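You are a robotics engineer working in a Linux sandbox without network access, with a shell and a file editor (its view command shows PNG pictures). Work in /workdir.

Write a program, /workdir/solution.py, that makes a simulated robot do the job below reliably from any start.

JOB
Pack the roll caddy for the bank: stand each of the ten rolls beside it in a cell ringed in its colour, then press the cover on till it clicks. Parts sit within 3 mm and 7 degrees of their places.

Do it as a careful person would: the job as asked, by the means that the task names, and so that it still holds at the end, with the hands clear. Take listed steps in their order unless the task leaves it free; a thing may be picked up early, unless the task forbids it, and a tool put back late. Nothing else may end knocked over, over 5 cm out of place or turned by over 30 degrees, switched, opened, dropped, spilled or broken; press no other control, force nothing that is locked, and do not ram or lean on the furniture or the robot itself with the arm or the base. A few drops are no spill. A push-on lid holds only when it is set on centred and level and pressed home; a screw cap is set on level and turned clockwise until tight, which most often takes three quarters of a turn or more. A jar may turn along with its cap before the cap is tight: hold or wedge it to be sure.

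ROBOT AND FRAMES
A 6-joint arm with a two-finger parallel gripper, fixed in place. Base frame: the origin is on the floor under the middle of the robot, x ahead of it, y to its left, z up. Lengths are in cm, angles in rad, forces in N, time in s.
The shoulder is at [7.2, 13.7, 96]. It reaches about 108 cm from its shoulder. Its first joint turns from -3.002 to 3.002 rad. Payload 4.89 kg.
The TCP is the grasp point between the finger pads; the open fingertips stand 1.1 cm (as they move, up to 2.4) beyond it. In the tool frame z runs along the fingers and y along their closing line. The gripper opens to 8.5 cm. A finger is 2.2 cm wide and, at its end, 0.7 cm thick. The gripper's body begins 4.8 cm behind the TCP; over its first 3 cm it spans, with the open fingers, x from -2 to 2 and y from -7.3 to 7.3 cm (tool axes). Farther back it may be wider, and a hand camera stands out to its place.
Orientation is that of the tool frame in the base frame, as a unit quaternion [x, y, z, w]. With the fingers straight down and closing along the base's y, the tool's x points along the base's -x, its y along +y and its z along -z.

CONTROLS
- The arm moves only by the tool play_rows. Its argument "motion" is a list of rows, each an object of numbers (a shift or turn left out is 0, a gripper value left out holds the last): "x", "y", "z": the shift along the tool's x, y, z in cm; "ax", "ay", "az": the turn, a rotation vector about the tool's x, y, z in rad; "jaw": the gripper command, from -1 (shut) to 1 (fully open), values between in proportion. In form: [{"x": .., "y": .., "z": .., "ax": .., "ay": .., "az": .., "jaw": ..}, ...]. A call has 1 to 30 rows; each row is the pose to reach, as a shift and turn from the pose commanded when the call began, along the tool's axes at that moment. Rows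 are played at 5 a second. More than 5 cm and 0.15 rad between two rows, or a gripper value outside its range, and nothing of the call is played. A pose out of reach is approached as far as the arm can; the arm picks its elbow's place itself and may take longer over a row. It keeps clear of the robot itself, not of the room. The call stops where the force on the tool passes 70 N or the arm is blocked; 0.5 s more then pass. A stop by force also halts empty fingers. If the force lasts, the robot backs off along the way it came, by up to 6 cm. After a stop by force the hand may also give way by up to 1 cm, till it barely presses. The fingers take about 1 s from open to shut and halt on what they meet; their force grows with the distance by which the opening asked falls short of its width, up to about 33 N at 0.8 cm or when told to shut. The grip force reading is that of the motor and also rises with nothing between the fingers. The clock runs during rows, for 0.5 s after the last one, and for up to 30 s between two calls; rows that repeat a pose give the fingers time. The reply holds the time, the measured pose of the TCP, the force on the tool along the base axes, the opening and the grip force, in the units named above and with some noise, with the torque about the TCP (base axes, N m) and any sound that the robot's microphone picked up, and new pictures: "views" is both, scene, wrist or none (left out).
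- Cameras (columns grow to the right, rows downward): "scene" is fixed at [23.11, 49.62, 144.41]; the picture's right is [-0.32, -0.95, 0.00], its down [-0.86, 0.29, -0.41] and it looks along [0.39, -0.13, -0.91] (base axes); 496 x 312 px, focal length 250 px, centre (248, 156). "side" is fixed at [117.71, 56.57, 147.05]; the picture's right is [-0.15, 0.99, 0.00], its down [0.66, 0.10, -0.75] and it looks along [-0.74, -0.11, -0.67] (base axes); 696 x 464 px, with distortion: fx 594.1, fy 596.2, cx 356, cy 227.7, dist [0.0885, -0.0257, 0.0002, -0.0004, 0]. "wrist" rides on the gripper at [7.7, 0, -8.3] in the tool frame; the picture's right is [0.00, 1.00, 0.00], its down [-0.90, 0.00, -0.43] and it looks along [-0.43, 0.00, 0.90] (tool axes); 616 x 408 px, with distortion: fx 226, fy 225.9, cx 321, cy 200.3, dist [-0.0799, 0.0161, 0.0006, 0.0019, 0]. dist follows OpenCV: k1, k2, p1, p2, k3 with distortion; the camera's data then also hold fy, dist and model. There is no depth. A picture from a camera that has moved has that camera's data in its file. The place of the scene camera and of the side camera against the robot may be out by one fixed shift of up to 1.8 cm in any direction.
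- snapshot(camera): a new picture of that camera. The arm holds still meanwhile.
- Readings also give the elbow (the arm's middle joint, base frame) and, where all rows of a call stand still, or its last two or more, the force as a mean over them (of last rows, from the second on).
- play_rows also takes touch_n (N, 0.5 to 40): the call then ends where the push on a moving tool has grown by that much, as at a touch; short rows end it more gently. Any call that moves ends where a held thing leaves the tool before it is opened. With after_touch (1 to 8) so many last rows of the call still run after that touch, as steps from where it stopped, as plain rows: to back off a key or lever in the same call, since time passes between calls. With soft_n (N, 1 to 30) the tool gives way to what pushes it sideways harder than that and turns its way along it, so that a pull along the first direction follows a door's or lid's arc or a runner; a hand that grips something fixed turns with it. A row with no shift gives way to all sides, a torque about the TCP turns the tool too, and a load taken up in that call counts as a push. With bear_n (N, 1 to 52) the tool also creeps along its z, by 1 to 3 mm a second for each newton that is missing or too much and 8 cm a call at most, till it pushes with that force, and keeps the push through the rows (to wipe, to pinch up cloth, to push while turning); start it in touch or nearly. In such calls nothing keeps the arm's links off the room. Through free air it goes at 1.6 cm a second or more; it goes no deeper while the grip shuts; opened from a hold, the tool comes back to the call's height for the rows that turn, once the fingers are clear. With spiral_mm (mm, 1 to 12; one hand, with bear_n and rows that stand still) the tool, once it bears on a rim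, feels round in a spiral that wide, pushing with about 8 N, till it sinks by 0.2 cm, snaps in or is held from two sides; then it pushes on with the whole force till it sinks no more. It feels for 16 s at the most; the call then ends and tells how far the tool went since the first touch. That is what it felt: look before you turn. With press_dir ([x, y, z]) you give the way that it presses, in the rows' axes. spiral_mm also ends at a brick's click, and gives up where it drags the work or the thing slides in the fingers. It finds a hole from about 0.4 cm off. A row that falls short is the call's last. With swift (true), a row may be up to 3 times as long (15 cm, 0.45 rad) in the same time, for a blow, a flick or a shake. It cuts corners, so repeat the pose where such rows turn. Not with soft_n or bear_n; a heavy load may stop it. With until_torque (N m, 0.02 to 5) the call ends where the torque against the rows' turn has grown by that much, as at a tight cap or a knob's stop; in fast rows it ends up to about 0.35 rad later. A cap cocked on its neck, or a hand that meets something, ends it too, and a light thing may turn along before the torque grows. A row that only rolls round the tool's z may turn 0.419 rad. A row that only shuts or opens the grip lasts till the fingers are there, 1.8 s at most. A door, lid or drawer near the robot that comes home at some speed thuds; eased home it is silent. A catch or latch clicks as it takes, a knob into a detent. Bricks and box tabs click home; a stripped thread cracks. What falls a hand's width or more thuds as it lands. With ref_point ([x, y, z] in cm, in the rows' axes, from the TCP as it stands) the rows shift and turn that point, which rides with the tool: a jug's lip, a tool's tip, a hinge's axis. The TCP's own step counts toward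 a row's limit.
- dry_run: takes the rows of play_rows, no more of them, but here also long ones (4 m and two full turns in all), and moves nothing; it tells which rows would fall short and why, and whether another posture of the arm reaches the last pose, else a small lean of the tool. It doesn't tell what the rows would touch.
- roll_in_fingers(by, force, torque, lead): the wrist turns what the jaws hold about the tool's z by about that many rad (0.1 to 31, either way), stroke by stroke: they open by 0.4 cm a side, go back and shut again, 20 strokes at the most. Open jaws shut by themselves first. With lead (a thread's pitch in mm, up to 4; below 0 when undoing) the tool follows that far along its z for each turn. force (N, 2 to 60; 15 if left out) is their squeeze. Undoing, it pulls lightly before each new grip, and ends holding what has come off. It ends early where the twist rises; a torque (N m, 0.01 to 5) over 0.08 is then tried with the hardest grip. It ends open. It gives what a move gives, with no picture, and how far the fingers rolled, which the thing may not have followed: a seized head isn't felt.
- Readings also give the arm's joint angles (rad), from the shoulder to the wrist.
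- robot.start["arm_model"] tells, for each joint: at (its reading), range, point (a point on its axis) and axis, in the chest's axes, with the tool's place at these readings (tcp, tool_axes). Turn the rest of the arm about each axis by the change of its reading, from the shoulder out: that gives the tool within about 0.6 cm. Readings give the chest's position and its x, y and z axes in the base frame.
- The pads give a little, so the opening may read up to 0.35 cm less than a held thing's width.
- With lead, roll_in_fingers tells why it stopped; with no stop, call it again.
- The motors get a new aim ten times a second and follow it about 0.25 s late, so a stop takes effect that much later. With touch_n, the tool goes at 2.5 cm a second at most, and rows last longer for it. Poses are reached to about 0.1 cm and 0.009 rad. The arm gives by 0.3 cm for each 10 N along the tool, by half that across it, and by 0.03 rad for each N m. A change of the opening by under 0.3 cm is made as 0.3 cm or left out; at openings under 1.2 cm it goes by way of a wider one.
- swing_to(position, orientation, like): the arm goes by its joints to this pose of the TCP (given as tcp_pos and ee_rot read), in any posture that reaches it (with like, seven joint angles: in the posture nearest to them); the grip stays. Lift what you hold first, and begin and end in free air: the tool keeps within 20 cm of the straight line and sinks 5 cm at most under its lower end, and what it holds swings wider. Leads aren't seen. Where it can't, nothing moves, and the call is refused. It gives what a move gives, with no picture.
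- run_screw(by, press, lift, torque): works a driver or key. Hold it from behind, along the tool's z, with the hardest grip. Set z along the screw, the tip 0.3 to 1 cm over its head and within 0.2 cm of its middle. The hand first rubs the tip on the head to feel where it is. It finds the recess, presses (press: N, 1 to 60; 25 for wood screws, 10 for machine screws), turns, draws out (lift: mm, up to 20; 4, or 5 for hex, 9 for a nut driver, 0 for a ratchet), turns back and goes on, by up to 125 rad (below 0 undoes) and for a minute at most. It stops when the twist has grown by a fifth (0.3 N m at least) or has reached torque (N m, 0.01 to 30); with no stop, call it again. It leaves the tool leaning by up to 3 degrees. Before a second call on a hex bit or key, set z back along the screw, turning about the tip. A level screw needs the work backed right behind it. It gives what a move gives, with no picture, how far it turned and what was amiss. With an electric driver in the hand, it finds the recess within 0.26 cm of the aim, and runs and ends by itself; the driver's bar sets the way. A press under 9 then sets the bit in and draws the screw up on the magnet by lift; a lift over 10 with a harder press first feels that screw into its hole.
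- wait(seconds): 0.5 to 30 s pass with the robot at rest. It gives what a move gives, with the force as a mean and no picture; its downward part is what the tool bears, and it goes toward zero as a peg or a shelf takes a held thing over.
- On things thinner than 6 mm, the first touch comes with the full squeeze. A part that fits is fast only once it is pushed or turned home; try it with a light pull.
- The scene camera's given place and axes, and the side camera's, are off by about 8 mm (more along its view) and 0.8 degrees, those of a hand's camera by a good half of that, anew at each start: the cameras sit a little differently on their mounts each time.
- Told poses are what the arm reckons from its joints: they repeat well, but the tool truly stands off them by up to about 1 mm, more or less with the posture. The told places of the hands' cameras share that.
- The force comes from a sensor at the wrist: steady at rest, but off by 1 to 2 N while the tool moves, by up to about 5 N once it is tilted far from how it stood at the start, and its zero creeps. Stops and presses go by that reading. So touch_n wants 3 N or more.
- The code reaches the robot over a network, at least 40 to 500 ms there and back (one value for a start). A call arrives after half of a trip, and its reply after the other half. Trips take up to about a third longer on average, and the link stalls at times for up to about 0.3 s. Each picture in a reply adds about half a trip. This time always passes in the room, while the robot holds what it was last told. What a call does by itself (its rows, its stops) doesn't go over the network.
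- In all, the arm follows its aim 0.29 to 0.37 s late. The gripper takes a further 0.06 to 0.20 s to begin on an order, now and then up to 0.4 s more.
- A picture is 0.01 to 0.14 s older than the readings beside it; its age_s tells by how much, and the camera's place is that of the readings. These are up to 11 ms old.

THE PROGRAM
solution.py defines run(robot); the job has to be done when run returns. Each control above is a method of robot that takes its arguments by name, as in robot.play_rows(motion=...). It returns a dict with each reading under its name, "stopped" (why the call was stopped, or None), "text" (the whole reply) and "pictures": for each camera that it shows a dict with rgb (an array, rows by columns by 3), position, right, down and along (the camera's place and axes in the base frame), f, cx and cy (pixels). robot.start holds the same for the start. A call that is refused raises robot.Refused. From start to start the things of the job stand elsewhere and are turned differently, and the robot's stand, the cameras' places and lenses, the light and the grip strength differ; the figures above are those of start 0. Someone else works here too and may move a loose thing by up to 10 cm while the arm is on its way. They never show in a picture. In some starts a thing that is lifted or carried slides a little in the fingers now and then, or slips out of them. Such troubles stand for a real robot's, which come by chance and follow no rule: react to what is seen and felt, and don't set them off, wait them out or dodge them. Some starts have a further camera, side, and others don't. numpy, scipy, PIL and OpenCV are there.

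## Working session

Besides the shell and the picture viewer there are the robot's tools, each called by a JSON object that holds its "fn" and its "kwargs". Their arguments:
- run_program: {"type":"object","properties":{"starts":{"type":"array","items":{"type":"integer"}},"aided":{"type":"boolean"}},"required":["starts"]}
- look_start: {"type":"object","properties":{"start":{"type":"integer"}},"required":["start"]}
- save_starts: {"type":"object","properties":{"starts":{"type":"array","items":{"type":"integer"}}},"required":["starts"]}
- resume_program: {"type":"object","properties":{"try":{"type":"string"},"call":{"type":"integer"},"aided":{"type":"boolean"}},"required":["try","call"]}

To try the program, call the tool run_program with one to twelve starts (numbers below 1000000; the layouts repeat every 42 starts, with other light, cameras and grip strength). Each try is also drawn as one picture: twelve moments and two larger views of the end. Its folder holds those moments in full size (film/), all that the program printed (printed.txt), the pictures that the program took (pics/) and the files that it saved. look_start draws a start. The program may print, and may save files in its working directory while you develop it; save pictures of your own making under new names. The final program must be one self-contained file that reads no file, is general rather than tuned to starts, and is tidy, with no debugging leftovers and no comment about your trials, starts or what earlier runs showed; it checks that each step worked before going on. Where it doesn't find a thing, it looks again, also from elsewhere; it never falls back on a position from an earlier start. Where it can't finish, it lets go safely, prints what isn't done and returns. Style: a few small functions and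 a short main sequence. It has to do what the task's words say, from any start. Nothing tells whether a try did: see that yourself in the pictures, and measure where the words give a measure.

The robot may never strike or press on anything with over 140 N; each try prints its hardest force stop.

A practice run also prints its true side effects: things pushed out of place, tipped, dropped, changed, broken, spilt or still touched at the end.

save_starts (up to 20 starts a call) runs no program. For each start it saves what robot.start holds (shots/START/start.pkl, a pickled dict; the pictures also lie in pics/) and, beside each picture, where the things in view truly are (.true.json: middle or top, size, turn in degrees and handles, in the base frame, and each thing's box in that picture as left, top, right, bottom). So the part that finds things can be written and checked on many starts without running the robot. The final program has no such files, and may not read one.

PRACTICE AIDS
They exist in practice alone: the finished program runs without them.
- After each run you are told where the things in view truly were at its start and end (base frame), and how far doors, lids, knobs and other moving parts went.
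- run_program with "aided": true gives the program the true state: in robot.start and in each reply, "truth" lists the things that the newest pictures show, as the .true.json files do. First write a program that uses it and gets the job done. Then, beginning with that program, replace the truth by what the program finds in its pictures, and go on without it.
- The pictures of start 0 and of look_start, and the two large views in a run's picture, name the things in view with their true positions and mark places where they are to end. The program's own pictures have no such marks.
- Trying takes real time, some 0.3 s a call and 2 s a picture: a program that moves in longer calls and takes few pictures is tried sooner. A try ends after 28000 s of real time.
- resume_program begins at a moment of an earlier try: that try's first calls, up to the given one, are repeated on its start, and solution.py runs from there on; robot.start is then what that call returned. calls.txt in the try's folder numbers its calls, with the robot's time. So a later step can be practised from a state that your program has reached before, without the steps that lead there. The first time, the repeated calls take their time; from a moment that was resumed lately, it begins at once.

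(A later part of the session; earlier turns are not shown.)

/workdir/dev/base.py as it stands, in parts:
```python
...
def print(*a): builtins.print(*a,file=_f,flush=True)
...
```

```bash
cd /workdir; cat src/b_see.py
```

```text
# ---------------------------------------------------------------- pictures

class View:
    """A picture with its camera's pose; `free` marks the pixels that the hand does not hide."""

    def __init__(self, picture):
        self.lens = picture
        self.rgb = picture['rgb'].astype(np.float32)
        axes = np.column_stack([picture['right'], picture['down'], picture['along']])
        self.told = self.pose = pose(picture['position'], Rotation.from_matrix(axes).as_rotvec())
        self.free = np.ones(self.rgb.shape[:2], np.float32)
        self.free[:3] = self.free[-3:] = self.free[:, :3] = self.free[:, -3:] = 0
        hue, self.saturation, self.value = cv2.split(cv2.cvtColor(self.rgb / 255, cv2.COLOR_RGB2HSV))
        hue = (hue + 60) % 360 - 60
        self.paint = {colour: ramp(np.minimum(hue - kind.hues[0], kind.hues[1] - hue), -3, 0)
                      * ramp(self.saturation - kind.saturation, -0.05, 0.05) * ramp(self.value, 0.04, 0.1)
                      for colour, kind in KINDS.items()}

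    @property
    def eye(self):
        return self.pose[:3, 3]

    def project(self, points):
        x, y, z = np.moveaxis(seen_from(self.pose, points), -1, 0)
        z = np.maximum(z, 0.25 * np.hypot(x, y) + 1e-6)
        x, y = x / z, y / z
        k1, k2, p1, p2, k3 = self.lens.get('dist', np.zeros(5))
        r2 = x * x + y * y
        gain = 1 + r2 * (k1 + r2 * (k2 + r2 * k3))
        x, y = x * gain + 2 * p1 * x * y + p2 * (r2 + 2 * x * x), y * gain + 2 * p2 * x * y + p1 * (r2 + 2 * y * y)
        pixels = np.stack([x * self.lens['f'] + self.lens['cx'],
                           y * self.lens.get('fy', self.lens['f']) + self.lens['cy']], axis=-1)
        return np.where(r2[..., None] > 6, pixels * 0 + 1e3 * np.stack([x, y], axis=-1).clip(-9, 9), pixels)

    def without(self, solids):
        """The free mask less the outlines of these convex clouds of points."""
        free = self.free.copy()
        for points in solids:
            cv2.fillConvexPoly(free, cv2.convexHull(np.rint(self.project(points)).astype(np.int32)), 0)
        return free


def sample(image, pixels, method=cv2.INTER_LINEAR):
    """The image's values at pixels of any shape; zero outside it."""
    flat = pixels.reshape(-1, 2).astype(np.float32)
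    padded = np.concatenate([flat, np.zeros((512 - len(flat) % 512, 2), np.float32)])
    values = cv2.remap(image, padded.reshape(-1, 512, 2), None, method)
    return values.reshape(len(padded), -1)[:len(flat)].reshape(pixels.shape[:-1] + image.shape[2:])


def grid(half_x, half_y, step):
    x, y = np.meshgrid(np.arange(-half_x, half_x + step / 2, step), np.arange(-half_y, half_y + step / 2, step))
    return np.stack([x, y, np.zeros_like(x)], axis=-1)


# An outline is an array of rows: a point, its direction along the edge, and a sign. The sign is 1 if the picture,
# seen from outside the part, is brighter on the right of that direction, -1 if on the left and 0 if unknown.

def edge_rows(points, directions, sign):
    return np.column_stack([points, np.broadcast_to(directions, points.shape), np.full(len(points), sign)])


def arc(centre, radius, angles, sign=0):
    return edge_rows(np.add(centre, radius * level(angles)), level(angles + np.pi / 2), sign)


def line(start, end, count, sign=0):
    return edge_rows(np.linspace(start, end, 2 * count + 1)[1::2], unit(np.subtract(end, start)), sign)


def rectangle(half, height, spacing, sign=0, rounding=0.2):
    corners = np.array([(x * half[0], y * half[1], height) for x, y in ((1, 1), (-1, 1), (-1, -1), (1, -1))])
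    sides = zip(corners, np.roll(corners, -1, axis=0))
    return np.vstack([line(a + rounding * unit(b - a), b - rounding * unit(b - a),
                           int(np.linalg.norm(b - a) / spacing), sign) for a, b in sides])


def ring_outline(eye):
    return np.vstack([arc(cell.place, KINDS[cell.colour].ring, np.arange(24) * np.pi / 12, 1) for cell in CELLS])


def caddy_outline(eye):
    return np.vstack([ring_outline(eye), rectangle(CADDY_TOP, 0, 0.8, -1)])


def cover_outline(eye):
    """The shell's top and the handle's silhouette, which runs along its foot on the sides that face the eye."""
    handle = rectangle(HANDLE, HANDLE_TOP - 0.06, 0.2)
    facing = np.einsum('ij,ij->i', np.cross(handle[:, 3:6], UP), eye - handle[:, :3]) > 0
    handle[facing, 2] = SHELL_TOP
    return np.vstack([handle, rectangle(SHELL, SHELL_TOP, 0.5)])


def roll_outline(colour):
    radius, length = KINDS[colour][:2]

    def outline(eye):
        front = bearing(eye)
        spread = np.arccos(min(radius / np.hypot(*eye[:2]), 1))
        near = front + spread * np.linspace(-0.8, 0.8, 12)
        far = front + np.pi + (np.pi - spread) * np.linspace(-0.9, 0.9, 12)
        edges = [line(foot - 0.46 * length * UP, foot + 0.46 * length * UP, 22)
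                 for foot in radius * level(front + np.array([-spread, spread]))]
        for end in (-1, 1):
            end_in_view = end * eye[2] > length / 2
            edges.append(arc(end * LABEL * length * UP, radius, near, end))
            edges.append(arc(end * (length / 2 - 0.05) * UP, radius - 0.05, far if end_in_view else near))
        return np.vstack(edges)
    return outline


Fit = namedtuple('Fit', 'pose support matches')


def edge_profiles(view, free, outline, frame, pivot, offsets):
    """For each visible outline point: itself, its pixel, its normal, how its edge moves with a shift and turn
    about the pivot, and the contrast across it at these pixel offsets."""
    edges = outline(seen_from(frame, view.eye))
    edges = edges[sample(free, view.project(placed(frame, edges[:, :3]))) > 0.9]
    points, sign = placed(frame, edges[:, :3]), edges[:, 6:]
    pixels = view.project(points)
    along = unit(view.project(points + 0.01 * edges[:, 3:6] @ frame[:3, :3].T) - pixels)
    normals = along[:, ::-1] * (-1, 1)
    slope = np.column_stack([((view.project(points + 0.01 * axis) - pixels) * normals).sum(1) / 0.01
                             for axis in pivot[:3, :3].T])
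    slopes = np.hstack([slope, np.cross(seen_from(pivot, points), slope)])
    right, left = (sample(view.rgb, pixels[:, None] + (offsets + side)[:, None] * normals[:, None], cv2.INTER_CUBIC)
                   for side in (0.8, -0.8))
    step = np.where(sign == 0, np.sqrt(((right - left) ** 2).mean(2)), (sign * (right - left).mean(2)).clip(0))
    floor = 3 + 0.02 * (right + left).mean((1, 2))
    return edges[:, :3], pixels, normals, slopes, step / floor[:, None]


def peak_offsets(contrast, offsets):
    """Where the strongest edge near the middle of each profile lies, and how far it can be trusted (0 to 1)."""
    best = (contrast * (1 - 0.08 * offsets ** 2)).argmax(1).clip(1, len(offsets) - 2)
    before, peak, after = (contrast[np.arange(len(best)), best + shift] for shift in (-1, 0, 1))
    between = (0.5 * (before - after) / np.minimum(before - 2 * peak + after, -1e-6)).clip(-2, 2)
    return offsets[best] + between * (offsets[1] - offsets[0]), ramp(peak, 0.3, 1.5)


def fit(views, outline, guess, spread, pivot=None, hiding=()):
    """Lay a part's outline on the pictures' edges, first by a random search and then by robust least squares.

    `spread` is the doubt in the three shifts and three turns along the pivot's axes. The support is the share of
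    the outline that meets an edge.
    """
    pivot = pose(guess[:3, 3]) if pivot is None else pivot
    spread, change = np.asarray(spread, float), np.zeros(6)
    masks = [view.without(hiding) for view in views]
    chance = np.random.default_rng(0)

    def frames():
        shifted = pivot @ pose(change[:3] * spread[:3], change[3:] * spread[3:])
        return shifted @ np.linalg.inv(pivot) @ guess, shifted

    def measure(offsets):
        parts = [edge_profiles(view, free, outline, *frames(), offsets) for view, free in zip(views, masks)]
        return map(np.concatenate, zip(*parts))

    wide = np.arange(-20, 20.1, 0.5)
    for scale in (1, 0.5, 0.2, 0.07):
        *_, slopes, contrast = measure(wide)
        trials = chance.normal(size=(3000, 6)) * scale * (spread > 0) * (np.arange(3000) > 0)[:, None]
        index = np.rint(2 * (trials @ (slopes * spread).T - wide[0])).astype(int).clip(0, len(wide) - 1)
        merit = (contrast / (contrast + 2))[np.arange(len(contrast)), index].sum(1)
        change += trials[(merit - 0.004 * len(contrast) * ((change + trials) ** 2).sum(1)).argmax()]
    narrow = np.arange(-2, 2.1, 0.25)
    for tolerance in (1.0, 0.6, 0.4, 0.4):
        points, pixels, normals, slopes, contrast = measure(narrow)
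        offsets, trust = peak_offsets(contrast, narrow)
        weighted = slopes * spread * (trust / (1 + (offsets / tolerance) ** 2))[:, None]
        change += np.linalg.solve(weighted.T @ (slopes * spread) + np.eye(6), weighted.T @ offsets - change)
    good = trust * (abs(offsets) < 0.8)
    matches = [part[good > 0.5] for part in (points, pixels + offsets[:, None] * normals, normals)]
    return Fit(frames()[0], good.sum() / max(len(good), 40), matches)


def on_table(shift, turn):
    return shift, shift, 0, 0, 0, turn


def scan(response, centre, reach, headings, step):
    """The best (score, level pose) near a centre; `response` scores a grid of base-frame points."""
    points, found = grid(reach, reach, step), []
    for heading in headings:
        plane = placed(pose(centre, UP * heading), points)
        scores = response(plane)
        best = np.unravel_index(scores.argmax(), scores.shape)
        found.append((scores[best], pose(plane[best], UP * heading)))
    return max(found, key=lambda item: item[0])


def spot_caddy(view, centre, reach, headings, step=0.3):
    """Correlate the picture, laid out on the caddy's plane, with the pattern of its rings."""
    points = grid(36 * step if step < 0.35 else 27 * step, 15 * step if step < 0.35 else 11 * step, step / 3)
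    pattern = np.where((abs(points[..., :2]) < CADDY_TOP).all(-1)[..., None], (240, 215, 185), (90, 60, 50))
    for cell in CELLS:
        distance, kind = np.linalg.norm(points - cell.place, axis=-1), KINDS[cell.colour]
        pattern[distance < kind.ring] = kind.ring_rgb
        pattern[distance < kind.ring - 0.5] = (80, 60, 50)
    pattern = np.ascontiguousarray(cv2.blur(pattern.astype(np.float32), (5, 5))[::3, ::3])
    tint = np.float32([[1.5, -0.7, -0.2], [-0.7, 1.9, -0.6], [-0.2, -0.6, 1.4]])
    rows, columns = pattern.shape[0] // 2, pattern.shape[1] // 2

    def response(plane):
        flat = cv2.transform(sample(view.rgb, view.project(plane)), tint)
        flat[::2, ::2] += 6
        scores = cv2.matchTemplate(flat, cv2.transform(pattern, tint), cv2.TM_CCOEFF_NORMED)
        return np.pad(scores, ((rows, rows), (columns, columns)))
    return scan(response, centre, reach, headings, step)


def spot_cover(views, centre, reach, step=0.2):
    """Look for the dull dark handle with the edges of the shell's top round it."""
    def shifted_mean(image, half, shift=(0, 0)):
        size = tuple(2 * round(h / step) + 1 for h in half)
        return np.roll(cv2.blur(image, size), [round(s / step) for s in shift[::-1]], axis=(0, 1))

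    def frame_of_edges(view, plane, half):
        pixels = view.project(plane)
        flat, free = sample(view.rgb, pixels), sample(view.free, pixels)
        across = [np.abs(cv2.Sobel(flat, -1, *order)).mean(2) for order in ((1, 0), (0, 1))]
        ends, sides = (ramp(a - b, 3, 30) * free for a, b in (across, across[::-1]))
        return sum(shifted_mean(ends, (0, half[1]), (s * half[0], 0)) + shifted_mean(sides, (half[0], 0), (0, s * half[1]))
                   for s in (-1, 1)) / 4

    def response(plane):
        total = 0
        for view in views:
            dull = ramp(view.saturation, 0.5, 0.38) * ramp(view.value, 0.7, 0.55) * view.free
            inside = shifted_mean(sample(dull, view.project(plane + UP * HANDLE_TOP)), (HANDLE[0] - 0.3, HANDLE[1] - 0.3))
            total = total + (inside * frame_of_edges(view, plane + UP * HANDLE_TOP, HANDLE)
                             * (0.3 + frame_of_edges(view, plane + UP * SHELL_TOP, SHELL)))
        return total / len(views)
    return scan(response, centre, reach, np.radians(np.arange(0, 180, 4)), step)


def roll_likeness(views, colour, centres, axes, sunk=False):
    """How much rolls at these places look like a pale label between two painted ends (0 to 1)."""
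    radius, length = KINDS[colour][:2]
    total, weights = 0, 0.25
    for view in views:
        sight = unit(view.eye - centres)
        side = np.cross(axes, sight)
        broadside, side = np.linalg.norm(side, axis=1), unit(side)
        front = np.cross(side, axes)

        def patch(heights, angles, swell=0.0):
            return view.project(np.stack([centres + h * length * axes + (radius + swell) * (np.cos(a) * front + np.sin(a) * side)
                                          for h in heights for a in angles], axis=1))
        around, ends = (-0.8, 0, 0.8), ((1,) if sunk else (1, -1))
        bands = patch([end * h for end in ends for h in (0.33, 0.39, 0.45)], around)
        label = patch((0.05, 0.15, 0.25) if sunk else (-0.25, -0.12, 0, 0.12, 0.25), around)
        beside = patch([end * 0.39 for end in ends], (-np.pi / 2, np.pi / 2), 0.45)
        band_paint, label_paint, stray_paint = (sample(view.paint[colour], p).mean(1) for p in (bands, label, beside))
        brighter = sample(view.rgb, label).mean((1, 2)) / (sample(view.rgb, bands).mean((1, 2)) + 1)
        weight = ramp(broadside, 0.15, 0.45) * (sample(view.free, np.hstack([bands, label])).mean(1) > 0.85)
        total = total + weight * (band_paint - label_paint) * ramp(brighter, 0.9, 1.35) * (1 - 0.7 * stray_paint)
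        weights = weights + weight
    return total / weights


def roll_guesses(views, colour, floor, lying):
    """Middles and axes of rolls that would stand or lie on these floor points with painted ends."""
    radius, length = KINDS[colour][:2]

    def painted(points):
        return sum(sample(view.paint[colour], view.project(points)) for view in views) > 0.6
    if not lying:
        centres = floor[painted(floor + 0.82 * length * UP)] + length / 2 * UP
        return centres, np.tile(UP, (len(centres), 1))
    ends = floor[painted(floor + radius * UP)] + radius * UP
    axes = np.tile(level(np.radians(np.arange(0, 180, 5))), (len(ends), 1))
    centres = np.repeat(ends, 36, axis=0) + 0.39 * length * axes
    keep = painted(centres + 0.39 * length * axes) & ~painted(centres)
    return centres[keep], axes[keep]


def spot_rolls(views, colour, guesses, least=0.3):
    """The guesses that look most like rolls, each with its likeness, the best first."""
    centres, axes = map(np.vstack, zip(*guesses))
    scores = roll_likeness(views, colour, centres, axes)
    found = []
    while len(scores) and scores.max() > least:
        best = scores.argmax()
        found.append((scores[best], Roll(colour, pose(centres[best], turn_onto(UP, axes[best])))))
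        gap = np.inf
        for own, other in itertools.product(KINDS[colour].length * np.linspace(-0.4, 0.4, 5), repeat=2):
            gap = np.minimum(gap, np.linalg.norm(centres + other * axes - centres[best] - own * axes[best], axis=1))
        scores[gap < 2 * KINDS[colour].radius] = 0
    return found


def calibrate(views, caddy):
    """The hand camera's error on its mount and the caddy's pose that explain the rings in all views."""
    sightings = []
    for view in views:
        _, guess = spot_caddy(view, caddy[:3, 3], 14, bearing(caddy[:3, 0]) + np.radians(np.arange(-8, 9, 2)))
        rough = fit([view], caddy_outline, guess, (0.2, 0.2, 0.8, 0.01, 0.01, 0.02))
        fine = fit([view], ring_outline, rough.pose, (0.05, 0.05, 0.2, 0.01, 0.01, 0.005))
        if fine.support < 0.6:
            raise Trouble('the caddy\'s rings are not clear in a picture')
        sightings.append(fine.matches)

    def unpack(x):
        return pose(x[:3], x[3:6]), pose(x[6:9], UP * x[9])

    def misfit(x):
        mount, frame = unpack(x)
        errors = []
        for view, (points, pixels, normals) in zip(views, sightings):
            view.pose = view.told @ mount
            errors.append(((view.project(placed(frame, points)) - pixels) * normals).sum(1))
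        return np.concatenate(errors)
    solved = least_squares(misfit, np.r_[np.zeros(6), caddy[:3, 3], bearing(caddy[:3, 0])], loss='soft_l1', f_scale=0.3)
    if max(np.median(abs(part)) for part in np.array_split(misfit(solved.x), len(views))) > 0.5:
        raise Trouble('the pictures of the caddy do not agree')
    return unpack(solved.x)
```

```bash
cd /workdir; cat dev/lib.py dev/t1.py dev/base.py dev/reach.py dev/tab.py dev/mont.py; cat solution.py | tail -120
```

```text
import sys,pickle,time,glob,os; sys.path.insert(0,'/workdir/dev')
for _f in sorted(glob.glob('/workdir/src/*.py')): exec(compile(open(_f).read(),_f,'exec'))
from mont import mont
np.set_printoptions(suppress=True,linewidth=200)
def mkview(r,l,mount=np.eye(4)):
    v=View(r['pictures']['wrist']); v.pose=v.told@mount
    v.tool=pose(l['tcp_pos'],Rotation.from_quat(l['ee_rot']).as_rotvec())
    v.free=v.without([placed(v.tool,list(itertools.product(*b))) for b in hand_boxes(l['opening'])[:9]]); v.truth=r.get('truth'); return v
def tpose(t):
    if 'coin roll' in t['name']:
        return pose(t['centre'],turn_onto(UP,level(np.radians(t['yaw']+90)) if t['tilt']>45 else UP))
    return pose(np.r_[t['centre'][:2],t['foot_top_z'][t['name']=='roll caddy']],UP*np.radians(t['yaw']))
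def draw(v,items,S=2,gain=1.):
    im=cv2.resize(np.clip(v.rgb*gain*(.6+.4*v.free[...,None]),0,255).astype(np.uint8)[...,::-1],None,fx=S,fy=S,interpolation=cv2.INTER_CUBIC)
    for o,T in items:
        for p in v.project(placed(T,o(seen_from(T,v.eye))[:,:3])): cv2.circle(im,(int((p[0]+.5)*S),int((p[1]+.5)*S)),1,(255,255,0),-1)
    return im
def dyaw(A,B): return (np.degrees(bearing(A[:3,0])-bearing(B[:3,0]))+90)%180-90
from lib import *
cal={}
for s in [0,2,3,4,5,6,7,8,9,10,11,12]:
    L=pickle.load(open(f'/workdir/runs/006_start{s}/log.pkl','rb'))
    T=L[0][1]['truth']; C=tpose([t for t in T if t['name']=='roll caddy'][0])
    t0=time.time()
    V=[mkview(*L[i][1:]) for i in (2,3,6,5)]
    sc,g=spot_caddy(V[0],C[:3,3]+[5,5,0],30,np.radians(np.arange(0,360,5)))
    t1=time.time()
    try: m,c=calibrate(V,g)
    except Trouble as e: print(s,e); continue
    cal[s]=(m,c); t2=time.time()
    V=[mkview(*L[i][1:],m) for i in (1,2,8)]
    table=c[2,3]-3.6; centre=np.r_[c[:2,3],table]
    cs,cg=spot_cover(V[:2],centre,32); cf=fit(V[:2],cover_outline,cg,on_table(.3,.04)); t3=time.time()
    CV=tpose([t for t in L[2][1]['truth'] if t['name']=='caddy cover'][0])
    o=''
    floor=grid(45,45,.3).reshape(-1,3)+centre
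    for col in KINDS:
        G=[roll_guesses(V,col,floor,False),roll_guesses(V,col,floor+UP*.3,True)]
        F=spot_rolls(V,col,G,.15); TT=np.array([t['centre'] for t in T if t['name']==col+' coin roll'])
        o+=' '+col[0]+':'+','.join('%.2f%s'%(a,'' if np.linalg.norm(TT-r.pose[:3,3],axis=1).min()<.7 else '!') for a,r in F)
    print(s,'ncc %.2f'%sc,np.round(m[:3,3],2),np.round(c[:3,3]-C[:3,3],2),'cover %.2f %.2f'%(cs,cf.support),np.round(cf.pose[:2,3]-CV[:2,3],2),'%.1f'%dyaw(cf.pose,CV),o,np.round(np.diff([t0,t1,t2,t3,time.time()]),1))
pickle.dump(cal,open('/workdir/dev/cal1.pkl','wb'))
import numpy as np, pickle, cv2
from scipy.spatial.transform import Rotation as Rot
import builtins
_f=open('out.txt','w')
def print(*a): builtins.print(*a,file=_f,flush=True)
UP=np.array([0,0,1.])
def frame(psi,tau):
    h=np.array([np.cos(psi),np.sin(psi),0])
    x=np.cos(tau)*h+np.sin(tau)*UP; z=np.sin(tau)*h-np.cos(tau)*UP
    return np.column_stack([x,np.cross(z,x),z])
class Arm:
    def __init__(s,robot):
        s.r=robot; s.last=robot.start; s.log=[]
        s.psi=np.pi; s.tau=0
    @property
    def p(s): return np.array(s.last['tcp_pos'])
    @property
    def R(s): return Rot.from_quat(s.last['ee_rot']).as_matrix()
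    def rows(s,poses,jaw=None):
        out=[]
        for p,R in poses:
            d=s.R.T@(p-s.p); a=Rot.from_matrix(s.R.T@R).as_rotvec()
            r=dict(zip(('x','y','z','ax','ay','az'),map(float,[*d,*a])))
            if jaw is not None: r['jaw']=jaw
            out.append(r)
        return out
    def go(s,p,psi=None,tau=None,step=4,jaw=None,**k):
        psi=s.psi if psi is None else psi; tau=s.tau if tau is None else tau
        p=np.array(p,float)
        n=int(max(np.linalg.norm(p-s.p)/step,np.hypot(psi-s.psi,tau-s.tau)/.13))+1
        p0=s.p
        P=[(p0+(p-p0)*t,frame(s.psi+(psi-s.psi)*t,s.tau+(tau-s.tau)*t)) for t in np.arange(1,n+1)/n]
        P+=[P[-1]]
        for i in range(0,len(P),18):
            s.last=s.r.play_rows(motion=s.rows(P[i:i+18],jaw),**k)
            if s.last['stopped']: print('stopped',s.last['stopped']); break
        s.psi,s.tau=psi,tau
        print('go',np.round(p,2),np.round(s.p-p,2),np.round(Rot.from_matrix(s.R.T@frame(psi,tau)).as_rotvec(),4),s.last['joint angles'],s.last['contact_force'],s.last['opening'],s.last['clock'])
        return s.last
    def snap(s,name='',cam='wrist'):
        r=s.r.snapshot(camera=cam)
        s.log.append((name,r,s.last))
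        pickle.dump(s.log,open('log.pkl','wb'))
        return r
    def to(s,p,R=None,step=1.,jaw=None,**k):
        R=s.R if R is None else R
        n=int(np.linalg.norm(p-s.p)/step)+1; p0=s.p
        P=[(p0+(p-p0)*t,R) for t in np.arange(1,n+1)/n]
        s.last=s.r.play_rows(motion=s.rows(P+[P[-1]],jaw),**k)
        return s.last
    def settle(s,p,R):
        for i in range(6):
            if np.linalg.norm((s.p-p)[:2])<.03: break
            s.last=s.r.play_rows(motion=s.rows([(p+UP*.4,R),(p,R),(p,R)]))
        print('  settle',i,np.round(s.p-p,2))
    def jaw(s,w):
        s.last=s.r.play_rows(motion=[{'jaw':max(-1,w/4.25-1)}]); print('  jaw',w,s.last['opening'],s.last['grasp_force'],s.last['contact_force'],np.round(s.p,2))
    def say(s,n): print('  ',n,np.round(s.p,2),s.last['stopped'],s.last['contact_force'],s.last['opening'],[l for l in s.last['text'].split('\n') if l.split(':')[0] not in ('clock','tcp_pos','ee_rot','contact_force','ft_torque','opening','grasp_force','joint angles','elbow','chest position','chest axes') and 'joints allow' not in l])
    def true(s,name,near):
        r=s.snap(name); T=[t for t in r['truth'] if t['name']==name]
        if not T: print('   not seen'); return
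        t=min(T,key=lambda t:np.linalg.norm(t['centre']-near)); print('   true',t['centre'],t['yaw'],t['tilt'],'in hand',np.round(s.R.T@(t['centre']-s.p),2)); return t
import sys; sys.path.insert(0,'dev')
import numpy as np
from tab import truth
UP=np.array([0,0,1.])
def frame(psi,tau):
    h=np.array([np.cos(psi),np.sin(psi),0])
    x=np.cos(tau)*h+np.sin(tau)*UP; z=np.sin(tau)*h-np.cos(tau)*UP
    return np.column_stack([x,np.cross(z,x),z])
def span(p,R):
    W=p-24.2*R[:,2]-[6,0,96]
    q1=np.arctan2(W[1],W[0])-np.arcsin(13.3/np.hypot(*W[:2])); L=np.array([-np.sin(q1),np.cos(q1),0])
    a=np.cross(L,R[:,2]); a/=np.linalg.norm(a)
    w=W+10*a-13.3*L
    return np.linalg.norm(w),np.arctan2(L@R[:,0],L@R[:,1]),w[2]+96
if __name__=='__main__':
  cnt={}
  for s in range(42):
    T=truth(s); o=''
    for tau in (60,50,45,-30,-20,0):
        o+=' |%d:'%tau
        for t in T:
            if t['name']=='blue coin roll':
                a=np.radians(t['yaw']+90); d=np.array([np.cos(a),np.sin(a),0])
                R=frame(a+np.pi if tau>0 else a,np.radians(tau))
                p=np.array(t['centre'])+d*(2.8 if tau else 0)-R[:,2]*1.7+UP*.4
                m=max(span(p,R)[0],span(p+UP*4,R)[0]); cnt[tau]=cnt.get(tau,0)+(m<80.8); o+=' %.0f'%m
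    c=[t for t in T if t['name']=='roll caddy'][0]; a=np.radians(c['yaw']%180)
    o+=' cover '+' '.join('%.1f'%span(np.r_[c['centre'][:2],93.5]-frame(a+k,np.radians(t))[:,2]*2,frame(a+k,np.radians(t)))[0] for k in (0,np.pi) for t in (0,15,25))
    if s in (0,1,2,3,6,9,11,18,20,41): print(s,o)
  print(cnt,42*4)
import pickle,json,glob,os,numpy as np
def truth(s):
    T={}
    for f in sorted(glob.glob(f'shots/{s}/pics/*.true.json')):
        for t in json.load(open(f))['things']:
            T[(t['name'],tuple(t['centre']))]=t
    return list(T.values())
if __name__=='__main__':
  for s in sorted(int(d) for d in os.listdir('shots')):
    st=pickle.load(open(f'shots/{s}/start.pkl','rb'))
    T=truth(s)
    g=lambda n:[t for t in T if t['name']==n]
    c=g('roll caddy');v=g('caddy cover')
    ly=[t['name'][0] for t in T if 'coin roll' in t['name'] and t['tilt']>45]
    sd=[t['name'][0] for t in T if 'coin roll' in t['name'] and t['tilt']<45]
    print(s,list(st['pictures']),st['tcp_pos'],'cad',[(t['centre'],t['yaw'],t['size']) for t in c],'cov',[(t['centre'],t['yaw'],t['size']) for t in v],''.join(ly),''.join(sd), set(t['name'] for t in T if 'coin roll' not in t['name'] and 'caddy' not in t['name']))
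import sys,cv2,numpy as np
def mont(files,out,cols=3,scale=1.0):
    ims=[cv2.imread(f) if isinstance(f,str) else f for f in files]
    h=max(i.shape[0] for i in ims);w=max(i.shape[1] for i in ims)
    rows=(len(ims)+cols-1)//cols
    M=np.zeros((rows*h,cols*w,3),np.uint8)
    for k,i in enumerate(ims):
        M[k//cols*h:k//cols*h+i.shape[0],k%cols*w:k%cols*w+i.shape[1]]=i
    if scale!=1: M=cv2.resize(M,None,fx=scale,fy=scale,interpolation=cv2.INTER_CUBIC if scale>1 else cv2.INTER_AREA)
    cv2.imwrite(out,M)
if __name__=='__main__':
    mont(sys.argv[4:],sys.argv[1],int(sys.argv[2]),float(sys.argv[3]))
import numpy as np, pickle, cv2
from scipy.spatial.transform import Rotation as Rot
import builtins
_f=open('out.txt','w')
def print(*a): builtins.print(*a,file=_f,flush=True)
UP=np.array([0,0,1.])
def frame(psi,tau):
    h=np.array([np.cos(psi),np.sin(psi),0])
    x=np.cos(tau)*h+np.sin(tau)*UP; z=np.sin(tau)*h-np.cos(tau)*UP
    return np.column_stack([x,np.cross(z,x),z])
class Arm:
    def __init__(s,robot):
        s.r=robot; s.last=robot.start; s.log=[]
        s.psi=np.pi; s.tau=0
    @property
    def p(s): return np.array(s.last['tcp_pos'])
    @property
    def R(s): return Rot.from_quat(s.last['ee_rot']).as_matrix()
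    def rows(s,poses,jaw=None):
        out=[]
        for p,R in poses:
            d=s.R.T@(p-s.p); a=Rot.from_matrix(s.R.T@R).as_rotvec()
            r=dict(zip(('x','y','z','ax','ay','az'),map(float,[*d,*a])))
            if jaw is not None: r['jaw']=jaw
            out.append(r)
        return out
    def go(s,p,psi=None,tau=None,step=4,jaw=None,**k):
        psi=s.psi if psi is None else psi; tau=s.tau if tau is None else tau
        p=np.array(p,float)
        n=int(max(np.linalg.norm(p-s.p)/step,np.hypot(psi-s.psi,tau-s.tau)/.13))+1
        p0=s.p
        P=[(p0+(p-p0)*t,frame(s.psi+(psi-s.psi)*t,s.tau+(tau-s.tau)*t)) for t in np.arange(1,n+1)/n]
        P+=[P[-1]]
        for i in range(0,len(P),18):
            s.last=s.r.play_rows(motion=s.rows(P[i:i+18],jaw),**k)
            if s.last['stopped']: print('stopped',s.last['stopped']); break
        s.psi,s.tau=psi,tau
        print('go',np.round(p,2),np.round(s.p-p,2),np.round(Rot.from_matrix(s.R.T@frame(psi,tau)).as_rotvec(),4),s.last['joint angles'],s.last['contact_force'],s.last['opening'],s.last['clock'])
        return s.last
    def snap(s,name='',cam='wrist'):
        r=s.r.snapshot(camera=cam)
        s.log.append((name,r,s.last))
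        pickle.dump(s.log,open('log.pkl','wb'))
        return r
    def to(s,p,R=None,step=1.,jaw=None,**k):
        R=s.R if R is None else R
        n=int(np.linalg.norm(p-s.p)/step)+1; p0=s.p
        P=[(p0+(p-p0)*t,R) for t in np.arange(1,n+1)/n]
        s.last=s.r.play_rows(motion=s.rows(P+[P[-1]],jaw),**k)
        return s.last
    def settle(s,p,R):
        for i in range(6):
            if np.linalg.norm((s.p-p)[:2])<.03: break
            s.last=s.r.play_rows(motion=s.rows([(p+UP*.4,R),(p,R),(p,R)]))
        print('  settle',i,np.round(s.p-p,2))
    def jaw(s,w):
        s.last=s.r.play_rows(motion=[{'jaw':max(-1,w/4.25-1)}]); print('  jaw',w,s.last['opening'],s.last['grasp_force'],s.last['contact_force'],np.round(s.p,2))
    def say(s,n): print('  ',n,np.round(s.p,2),s.last['stopped'],s.last['contact_force'],s.last['opening'],[l for l in s.last['text'].split('\n') if l.split(':')[0] not in ('clock','tcp_pos','ee_rot','contact_force','ft_torque','opening','grasp_force','joint angles','elbow','chest position','chest axes') and 'joints allow' not in l])
    def true(s,name,near):
        r=s.snap(name); T=[t for t in r['truth'] if t['name']==name]
        if not T: print('   not seen'); return
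        t=min(T,key=lambda t:np.linalg.norm(t['centre']-near)); print('   true',t['centre'],t['yaw'],t['tilt'],'in hand',np.round(s.R.T@(t['centre']-s.p),2)); return t
def run(robot):
    T=robot.start['truth']; rad=np.radians
    g=lambda n:[t for t in T if t['name']==n]
    c=np.array(g('roll caddy')[0]['centre']); cy=rad(g('roll caddy')[0]['yaw']); c[2]=79.6
    cell=lambda i,j:c+Rot.from_rotvec([0,0,cy]).apply([(i-2)*4.1,(j-.5)*4.2,0])
    a=Arm(robot)
    def insert(name,hold,h,L,psi,tau,offs):
        R=frame(psi,tau); o=R@hold
        a.go(h-o+UP*(L/2+6),psi,tau); a.true(name,a.p+o)
        for off in offs:
            q=h-o+UP*(L/2+.4)+np.r_[off,0]
            a.to(q,R); a.settle(q,R)
            a.to(q-UP*1.4,R,step=.2,touch_n=4); a.say('down %s depth %.2f'%(off,q[2]-.4-a.p[2]))
            if off is not offs[-1]:
                a.to(a.p+UP*2); a.true(name,a.p+o)
        if a.last['stopped']:
            a.last=robot.play_rows(motion=[{}]*3,bear_n=5,spiral_mm=4,press_dir=list(map(float,a.R.T@-UP))); a.say('spiral'); a.true(name,a.p+o)
        a.to(a.p-UP*3,step=.3,touch_n=5); a.say('bottom depth %.2f'%(q[2]-.4-a.p[2])); a.true(name,a.p+o)
        a.jaw(3.3); a.to(a.p+UP*6); a.true(name,h)
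    t=g('green coin roll')[1]; p=np.array(t['centre']); psi,tau=rad(150),rad(0); R=frame(psi,tau)
    q=p+UP*(3.45+.4)
    a.go(q+UP*6,psi,tau,jaw=-.1); a.to(q,R,touch_n=4); a.say('at'); a.true(t['name'],p); a.jaw(0); hold=a.R.T@(p-a.p); a.true(t['name'],p)
    a.to(a.p+UP*10)
    insert(t['name'],hold,cell(3,0),6.9,psi,tau,[(0,0),(.1,0),(.15,0),(.2,0),(-.15,0),(0,.15),(0,-.15),(0,.3)])
    for k,(tp,offs) in enumerate([(60,[(0,0),(.15,0),(-.15,0),(0,.15),(0,-.15),(.2,.2)]),(50,[(0,0),(-.2,-.2)])]):
        t=g('blue coin roll')[k]; p=np.array(t['centre']); y=rad(t['yaw']+90); d=np.array([np.cos(y),np.sin(y),0])
        psi,tau=y+np.pi,rad(tp); R=frame(psi,tau)
        q=p+d*2.7-R@[-1.1,0,2.4]-UP*.55
        a.go(a.p+UP*5); a.go(q+UP*16,psi,tau,jaw=-.15); a.to(q+UP*3,R,step=3); a.true(t['name'],p);  a.to(q,R,touch_n=4); a.say('at'); a.true(t['name'],p); a.jaw(0); hold=a.R.T@(p-a.p); a.true(t['name'],p)
        a.to(a.p+UP*4); a.true(t['name'],p); a.to(a.p+UP*15,step=3)
        insert(t['name'],hold,cell(1,1-k),8,rad(235),tau-np.pi/2,offs)
    t=g('caddy cover')[0]; p=np.array(t['centre']); p[2]=84.1; psi,tau=rad(t['yaw']+180),rad(25); R=frame(psi,tau)
    q=p-R@[0,0,1.4]+UP*.55
    a.go(a.p+UP*5); a.go(q+UP*8,psi,tau,jaw=0); a.true(t['name'],p); a.to(q,R,touch_n=4); a.say('at'); a.true(t['name'],p); a.jaw(0); p[2]=76; hold=a.R.T@(p-a.p); a.true(t['name'],p)
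    a.to(a.p+UP*9.5); a.say('lift'); psi=cy+np.pi; R=frame(psi,tau); o=R@hold
    a.go(c-o+UP*5.9,psi,tau); a.true(t['name'],p)
    for off in [(0,0),(.15,.15),(.25,.25),(.15,-.15),(.25,-.25),(0,0)]:
        q=c-o+UP*.5+np.r_[off,0]; a.to(q,R); a.settle(q,R); 
        a.to(q-UP*2.5,R,step=.2,touch_n=4); a.say('down %s depth %.2f'%(off,q[2]-.5-a.p[2])); a.true(t['name'],p); a.to(a.p+UP*2)
    a.to(q-UP*2.5,R,step=.2,touch_n=4)
    for i in range(5):
        a.to(a.p-UP*.3,step=.1); a.say('press depth %.2f'%(q[2]-.5-a.p[2]))
        if a.last['contact_force'][2]>30: break
    a.true(t['name'],p); a.to(a.p+UP*.8); a.say('pull');a.to(a.p+UP*.3); a.say('pull'); a.jaw(4); a.to(a.p+UP*10,step=3); a.true(t['name'],p)
```

View /workdir/start0/pics/000_side.png

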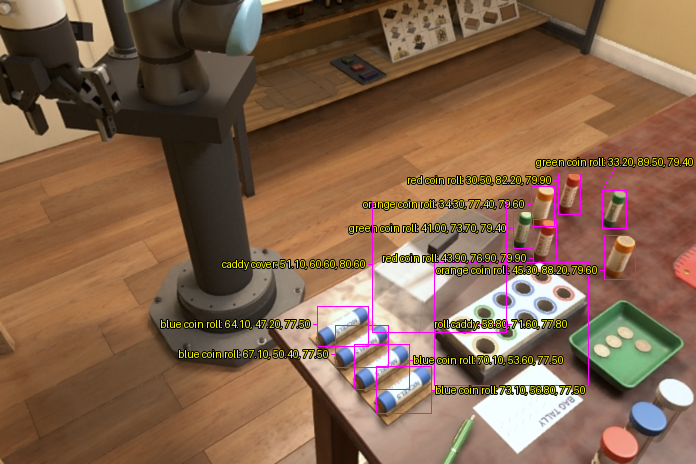

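```bash
cd /workdir; ls runs/008_start1 runs/008_start1/pics | head -80; cat runs/008_start1/out.txt | cut -c1-220 | head -70; python -c "
import pickle
s=pickle.load(open('shots/0/start.pkl','rb'))
print({k:(v if k not in('pictures','text') else '') for k,v in s.items()})
print({k:{a:b for a,b in v.items() if a!='rgb'} for k,v in s['pictures'].items()})
"
```

```text
runs/008_start1:
calls.txt
film
film.png
log.pkl
out.txt
pics
printed.txt
solution.py

runs/008_start1/pics:
000_scene.json
000_scene.png
000_side.json
000_side.png
000_wrist.json
000_wrist.png
004_wrist.json
004_wrist.png
006_wrist.json
006_wrist.png
010_wrist.json
010_wrist.png
023_wrist.json
023_wrist.png
028_wrist.json
028_wrist.png
036_wrist.json
036_wrist.png
046_wrist.json
046_wrist.png
059_wrist.json
059_wrist.png
064_wrist.json
064_wrist.png
071_wrist.json
071_wrist.png
078_wrist.json
078_wrist.png
080_wrist.json
080_wrist.png
084_wrist.json
084_wrist.png
089_wrist.json
089_wrist.png
091_wrist.json
091_wrist.png
093_wrist.json
093_wrist.png
096_wrist.json
096_wrist.png
101_wrist.json
101_wrist.png
107_wrist.json
107_wrist.png
116_wrist.json
116_wrist.png
126_wrist.json
126_wrist.png
137_wrist.json
137_wrist.png
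142_wrist.json
142_wrist.png
150_wrist.json
150_wrist.png
152_wrist.json
152_wrist.png
156_wrist.json
156_wrist.png
161_wrist.json
161_wrist.png
163_wrist.json
163_wrist.png
165_wrist.json
165_wrist.png
167_wrist.json
167_wrist.png
172_wrist.json
172_wrist.png
176_wrist.json
go [32.5  73.8  89.25] [ 0.05 -0.04 -0.01] [-0.0019  0.0005 -0.0003] [1.054, 0.789, 0.0, 1.108, 1.894, 1.573, 1.578] [-0.4, -0.5, 0.1] 3.83 2.4
   at [32.5  73.8  83.27] None [0.1, 0.0, 0.9] 3.83 []
   true [32.5, 73.8, 79.4] 29.0 0 in hand [0.   0.01 3.87]
  jaw 0 1.93 42.9 [0.0, -0.1, 0.8] [32.5  73.81 83.3 ]
   true [32.5, 73.8, 79.5] 29.0 0 in hand [-0.  -0.   3.8]
go [45.89 60.04 92.95] [0.03 0.01 0.01] [ 0.0014 -0.0024 -0.0003] [0.796, 0.604, 0.0, 1.326, 1.932, 1.567, 1.319] [-0.1, -0.3, -1.0] 1.93 13.0
   true [45.9, 60.1, 89.1] 29.0 0 in hand [0.03 0.03 3.86]
  settle 5 [-0.03 -0.03  0.01]
   down (0, 0) depth 1.02 [45.98 60.01 85.93] None [0.1, -0.5, -0.5] 1.93 []
   true [46.0, 60.0, 84.1] 29.0 0 in hand [-0.05 -0.04  3.85]
  settle 0 [-0.01 -0.    0.07]
   down (0.1, 0) depth 1.09 [45.96 60.05 85.86] None [0.1, 0.1, -0.5] 1.93 []
   true [46.0, 60.1, 84.1] 29.0 0 in hand [-0.02  0.06  3.78]
  settle 3 [-0.02 -0.   -0.03]
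   down (0.15, 0) depth 0.20 [45.99 60.05 86.75] stopped in row 6: the force on the tool changed by as much as was asked; the commanded pose now lies on the row's line, as far along as the tool got [-1.3, -0.2, 0.5] 1.93
   true [46.0, 60.0, 84.9] 30.0 0 in hand [ 0.02 -0.01  3.88]
  settle 4 [0.   0.01 0.01]
   down (0.2, 0) depth 0.16 [46.09 60.04 86.79] stopped in row 6: the force on the tool changed by as much as was asked; the commanded pose now lies on the row's line, as far along as the tool got [-0.4, -0.8, 0.5] 1.93 
   true [46.1, 60.0, 85.0] 29.0 0 in hand [-0.06  0.02  3.79]
  settle 5 [ 0.   -0.   -0.02]
   down (-0.15, 0) depth 0.91 [45.77 60.01 86.04] None [-0.2, 0.0, -0.7] 1.93 []
   true [45.8, 60.0, 84.1] 29.0 0 in hand [-0.03  0.01  3.85]
  settle 0 [-0.02 -0.01  0.03]
   down (0, 0.15) depth 0.15 [45.93 60.18 86.8 ] stopped in row 6: the force on the tool changed by as much as was asked; the commanded pose now lies on the row's line, as far along as the tool got [-0.1, -0.5, 0.1] 1.93
   true [45.8, 60.2, 85.0] 29.0 0 in hand [-0.   -0.03  3.82]
  settle 2 [ 0.   -0.01 -0.  ]
   down (0, -0.15) depth 0.24 [45.91 59.94 86.71] stopped in row 6: the force on the tool changed by as much as was asked; the commanded pose now lies on the row's line, as far along as the tool got [-0.6, 1.1, -0.7] 1.9
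   true [45.9, 59.9, 84.9] 29.0 0 in hand [-0.    0.04  3.85]
  settle 1 [-0.01 -0.01  0.03]
   down (0, 0.3) depth 0.07 [45.9  60.34 86.88] stopped in row 6: the force on the tool changed by as much as was asked; the commanded pose now lies on the row's line, as far along as the tool got [-0.5, -0.5, 0.4] 1.93 
   spiral [45.92 60.06 84.05] stopped in row 3: it sank and bears again, or is held from two sides; the commanded pose is now the measured one [-0.4, 0.0, 0.9] 1.93 ['mean force: [-0.5, -0.29, 2.21]', 'the tool went sinc
   true [45.9, 60.0, 80.2] 29.0 0 in hand [-0.01 -0.06  3.85]
   bottom depth 2.90 [45.92 60.06 84.05] stopped in row 3: the force on the tool changed by as much as was asked; the commanded pose now lies on the row's line, as far along as the tool got [-0.3, 0.0, 1.3] 1.93 ["stoppe
   true [45.9, 60.0, 80.2] 29.0 0 in hand [-0.01 -0.06  3.85]
  jaw 3.3 3.31 0.1 [-0.6, 0.0, 0.7] [45.91 60.06 84.05]
   true [45.9, 60.0, 80.2] 29.0 0 in hand [-0.   -0.08  9.85]
go [45.92 60.08 95.05] [-0.02 -0.02  0.04] [ 0.0005  0.0019 -0.0022] [0.798, 0.586, 0.0, 1.297, 1.885, 1.573, 1.323] [0.0, -0.3, -0.1] 3.31 100.2
go [60.14 49.48 95.1 ] [ 0.12  0.01 -0.05] [-0.002   0.0005 -0.0006] [0.304, 0.871, 0.0, 0.941, 1.059, 0.754, 0.661] [1.0, 0.3, 0.2] 3.6 103.0
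   true [56.9, 52.2, 77.5] -130.0 90 in hand [-1.94  0.01  5.88]
   at [60.18 49.48 79.08] None [1.1, 0.4, 0.2] 3.6 []
   true [56.9, 52.2, 77.5] -130.0 90 in hand [ 0.76 -0.01  4.48]
  jaw 0 2.2 42.6 [1.3, 0.8, 0.8] [60.18 49.48 79.09]
   true [56.9, 52.2, 77.5] 54.0 90 in hand [ 0.76 -0.02  4.48]
   true [56.9, 52.2, 81.5] 110.0 90 in hand [ 0.78 -0.01  4.46]
go [41.99 67.47 93.86] [ 0.06  0.01 -0.04] [-0.0056 -0.0042  0.0013] [0.895, 0.552, 0.0, 1.625, 2.697, 1.545, -0.058] [0.9, 0.1, -2.8] 2.2 119.3
   true [43.0, 68.8, 89.5] 55.0 0 in hand [0.73 0.01 4.56]
  settle 1 [0.01 0.   0.01]
   down (0, 0) depth 1.04 [41.97 67.46 86.82] None [0.7, 0.2, -2.6] 2.2 []
   true [42.8, 68.7, 84.6] 56.0 0 in hand [0.76 0.01 4.46]
  settle 4 [-0.02 -0.01  0.04]
   down (0.15, 0) depth 1.00 [42.15 67.5  86.86] None [0.5, -0.1, -2.9] 2.2 []
   true [43.0, 68.8, 84.5] 55.0 0 in hand [0.8  0.04 4.52]
  settle 4 [ 0.02 -0.01 -0.02]
   down (-0.15, 0) depth 0.99 [41.86 67.49 86.87] None [3.4, -1.5, -1.6] 2.2 []
   true [42.7, 68.8, 84.5] 55.0 0 in hand [0.77 0.05 4.55]
  settle 5 [-0.03  0.03 -0.05]
   down (0, 0.15) depth 0.13 [41.98 67.57 87.73] stopped in row 5: the force on the tool changed by as much as was asked; the commanded pose now lies on the row's line, as far along as the tool got [0.9, -0.3, -3.0] 2.2 
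   true [42.9, 68.9, 85.5] 55.0 0 in hand [0.77 0.02 4.53]
  settle 0 [ 0.  0. -0.]
   down (0, -0.15) depth 1.06 [42.   67.36 86.8 ] None [1.1, -0.2, -2.4] 2.2 []
   true [42.9, 68.6, 84.5] 55.0 1 in hand [ 0.76 -0.03  4.54]
  settle 3 [-0.01  0.01  0.01]
   down (0.2, 0.2) depth -0.02 [42.1  67.65 87.88] stopped in row 6: the force on the tool changed by as much as was asked; the commanded pose now lies on the row's line, as far along as the tool got [0.7, 0.4, -0.1] 2.2
   spiral [42.   67.52 85.15] stopped in row 3: it sank and bears again, or is held from two sides; the commanded pose is now the measured one [1.0, 0.3, -0.6] 2.2 ['mean force: [0.88, -0.17, -0.11]', 'the tool went sinc
   true [42.9, 68.7, 80.8] 55.0 1 in hand [ 0.8  -0.01  4.53]
   bottom depth 2.71 [42.   67.51 85.15] stopped in row 3: the force on the tool changed by as much as was asked; the commanded pose now lies on the row's line, as far along as the tool got [1.0, 0.4, -0.3] 2.2 ["stopped
   true [42.9, 68.7, 80.8] 55.0 1 in hand [ 0.8  -0.01  4.53]
  jaw 3.3 3.37 0.0 [0.7, 0.1, -0.7] [42.   67.51 85.15]
   true [42.9, 68.7, 80.8] 55.0 0 in hand [3.7  0.09 9.76]
go [42.03 67.49 96.13] [-0.02  0.02 -0.02] [ 0.     -0.0018  0.0016] [0.895, 0.522, 0.0, 1.606, 2.648, 1.539, -0.058] [0.6, 0.4, -1.3] 3.37 189.4
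{'stopped': None, 'text': '', 'clock': 0.0, 'tcp_pos': [55.24, 9.26, 101.26], 'ee_rot': [-0.001, 1.0, 0.0, 0.0], 'contact_force': [0.0, 0.0, 0.0], 'ft_torque': [0.0, 0.0, 0.0], 'opening': 8.51, 'grasp_force': 0.1, 'joint angles': [-0.086, 0.031, 0.0, 1.878, 1.909, 1.571, -0.087], 'elbow': [7.4, 0.6, 138.51], 'chest position': [-0.0, -0.0, 95.99], 'chest axes': [[1.0, 0.0004, 0.0], [-0.0004, 1.0, 0.0], [0.0, 0.0, 1.0]], 'pictures': '', 'arm_model': {'at': [-0.08517, 0.03089, 0.0, 1.8785, 1.90956, 1.57097, -0.08639], 'range': [[-2.96706, 2.96706], [-1.65806, 1.95477], [0.0, 0.0], [0.03491, 2.86234], [-1.15192, 4.76475], [-2.96706, 2.96706], [-3.05433, 3.05433]], 'point': [[6.0, 0.0, 0.0], [7.18, 13.75, 0.0], [7.18, 13.75, 0.0], [7.36, 0.59, 42.48], [44.2, -2.56, 29.46], [45.29, 10.09, 29.46], [55.25, 9.24, 19.46]], 'axis': [[0.0, 0.0, 1.0], [0.0851, 0.9964, 0.0], [0.0, 0.0, 0.0], [0.0851, 0.9964, 0.0], [-0.0851, -0.9964, 0.0], [-0.9964, 0.0851, -0.0002], [0.0002, -0.0003, -1.0]], 'slides': [False, False, False, False, False, False, False], 'tcp': [55.25, 9.23, 5.26], 'tool_axes': [[-1.0, -0.0012, -0.0002], [-0.0012, 1.0, -0.0003], [0.0002, -0.0003, -1.0]]}}
{'scene': {'position': array([ 23.11,  49.62, 144.41]), 'right': array([-0.3167, -0.9485,  0.    ]), 'down': array([-0.8633,  0.2882, -0.4144]), 'along': array([ 0.393 , -0.1312, -0.9101]), 'f': 249.7, 'cx': 248.0, 'cy': 156.0, 'age_s': 0.082}, 'wrist': {'position': array([ 47.57,   9.27, 109.52]), 'right': array([-0.001 ,  1.    , -0.0014]), 'down': array([0.9023, 0.0015, 0.4311]), 'along': array([ 4.311e-01, -8.000e-04, -9.023e-01]), 'f': 226.0, 'cx': 321.0, 'cy': 200.3, 'fy': 225.9, 'dist': array([-0.0799,  0.0161,  0.0006,  0.0019,  0.    ]), 'model': 'radial', 'age_s': 0.075}, 'side': {'position': array([117.71,  56.57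, 147.05]), 'right': array([-0.149 ,  0.9888,  0.    ]), 'down': array([ 0.6585,  0.0992, -0.746 ]), 'along': array([-0.7377, -0.1112, -0.666 ]), 'f': 594.1, 'cx': 356.0, 'cy': 227.7, 'fy': 596.2, 'dist': array([ 0.0885, -0.0257,  0.0002, -0.0004,  0.    ]), 'model': 'radial', 'age_s': 0.076}}
```

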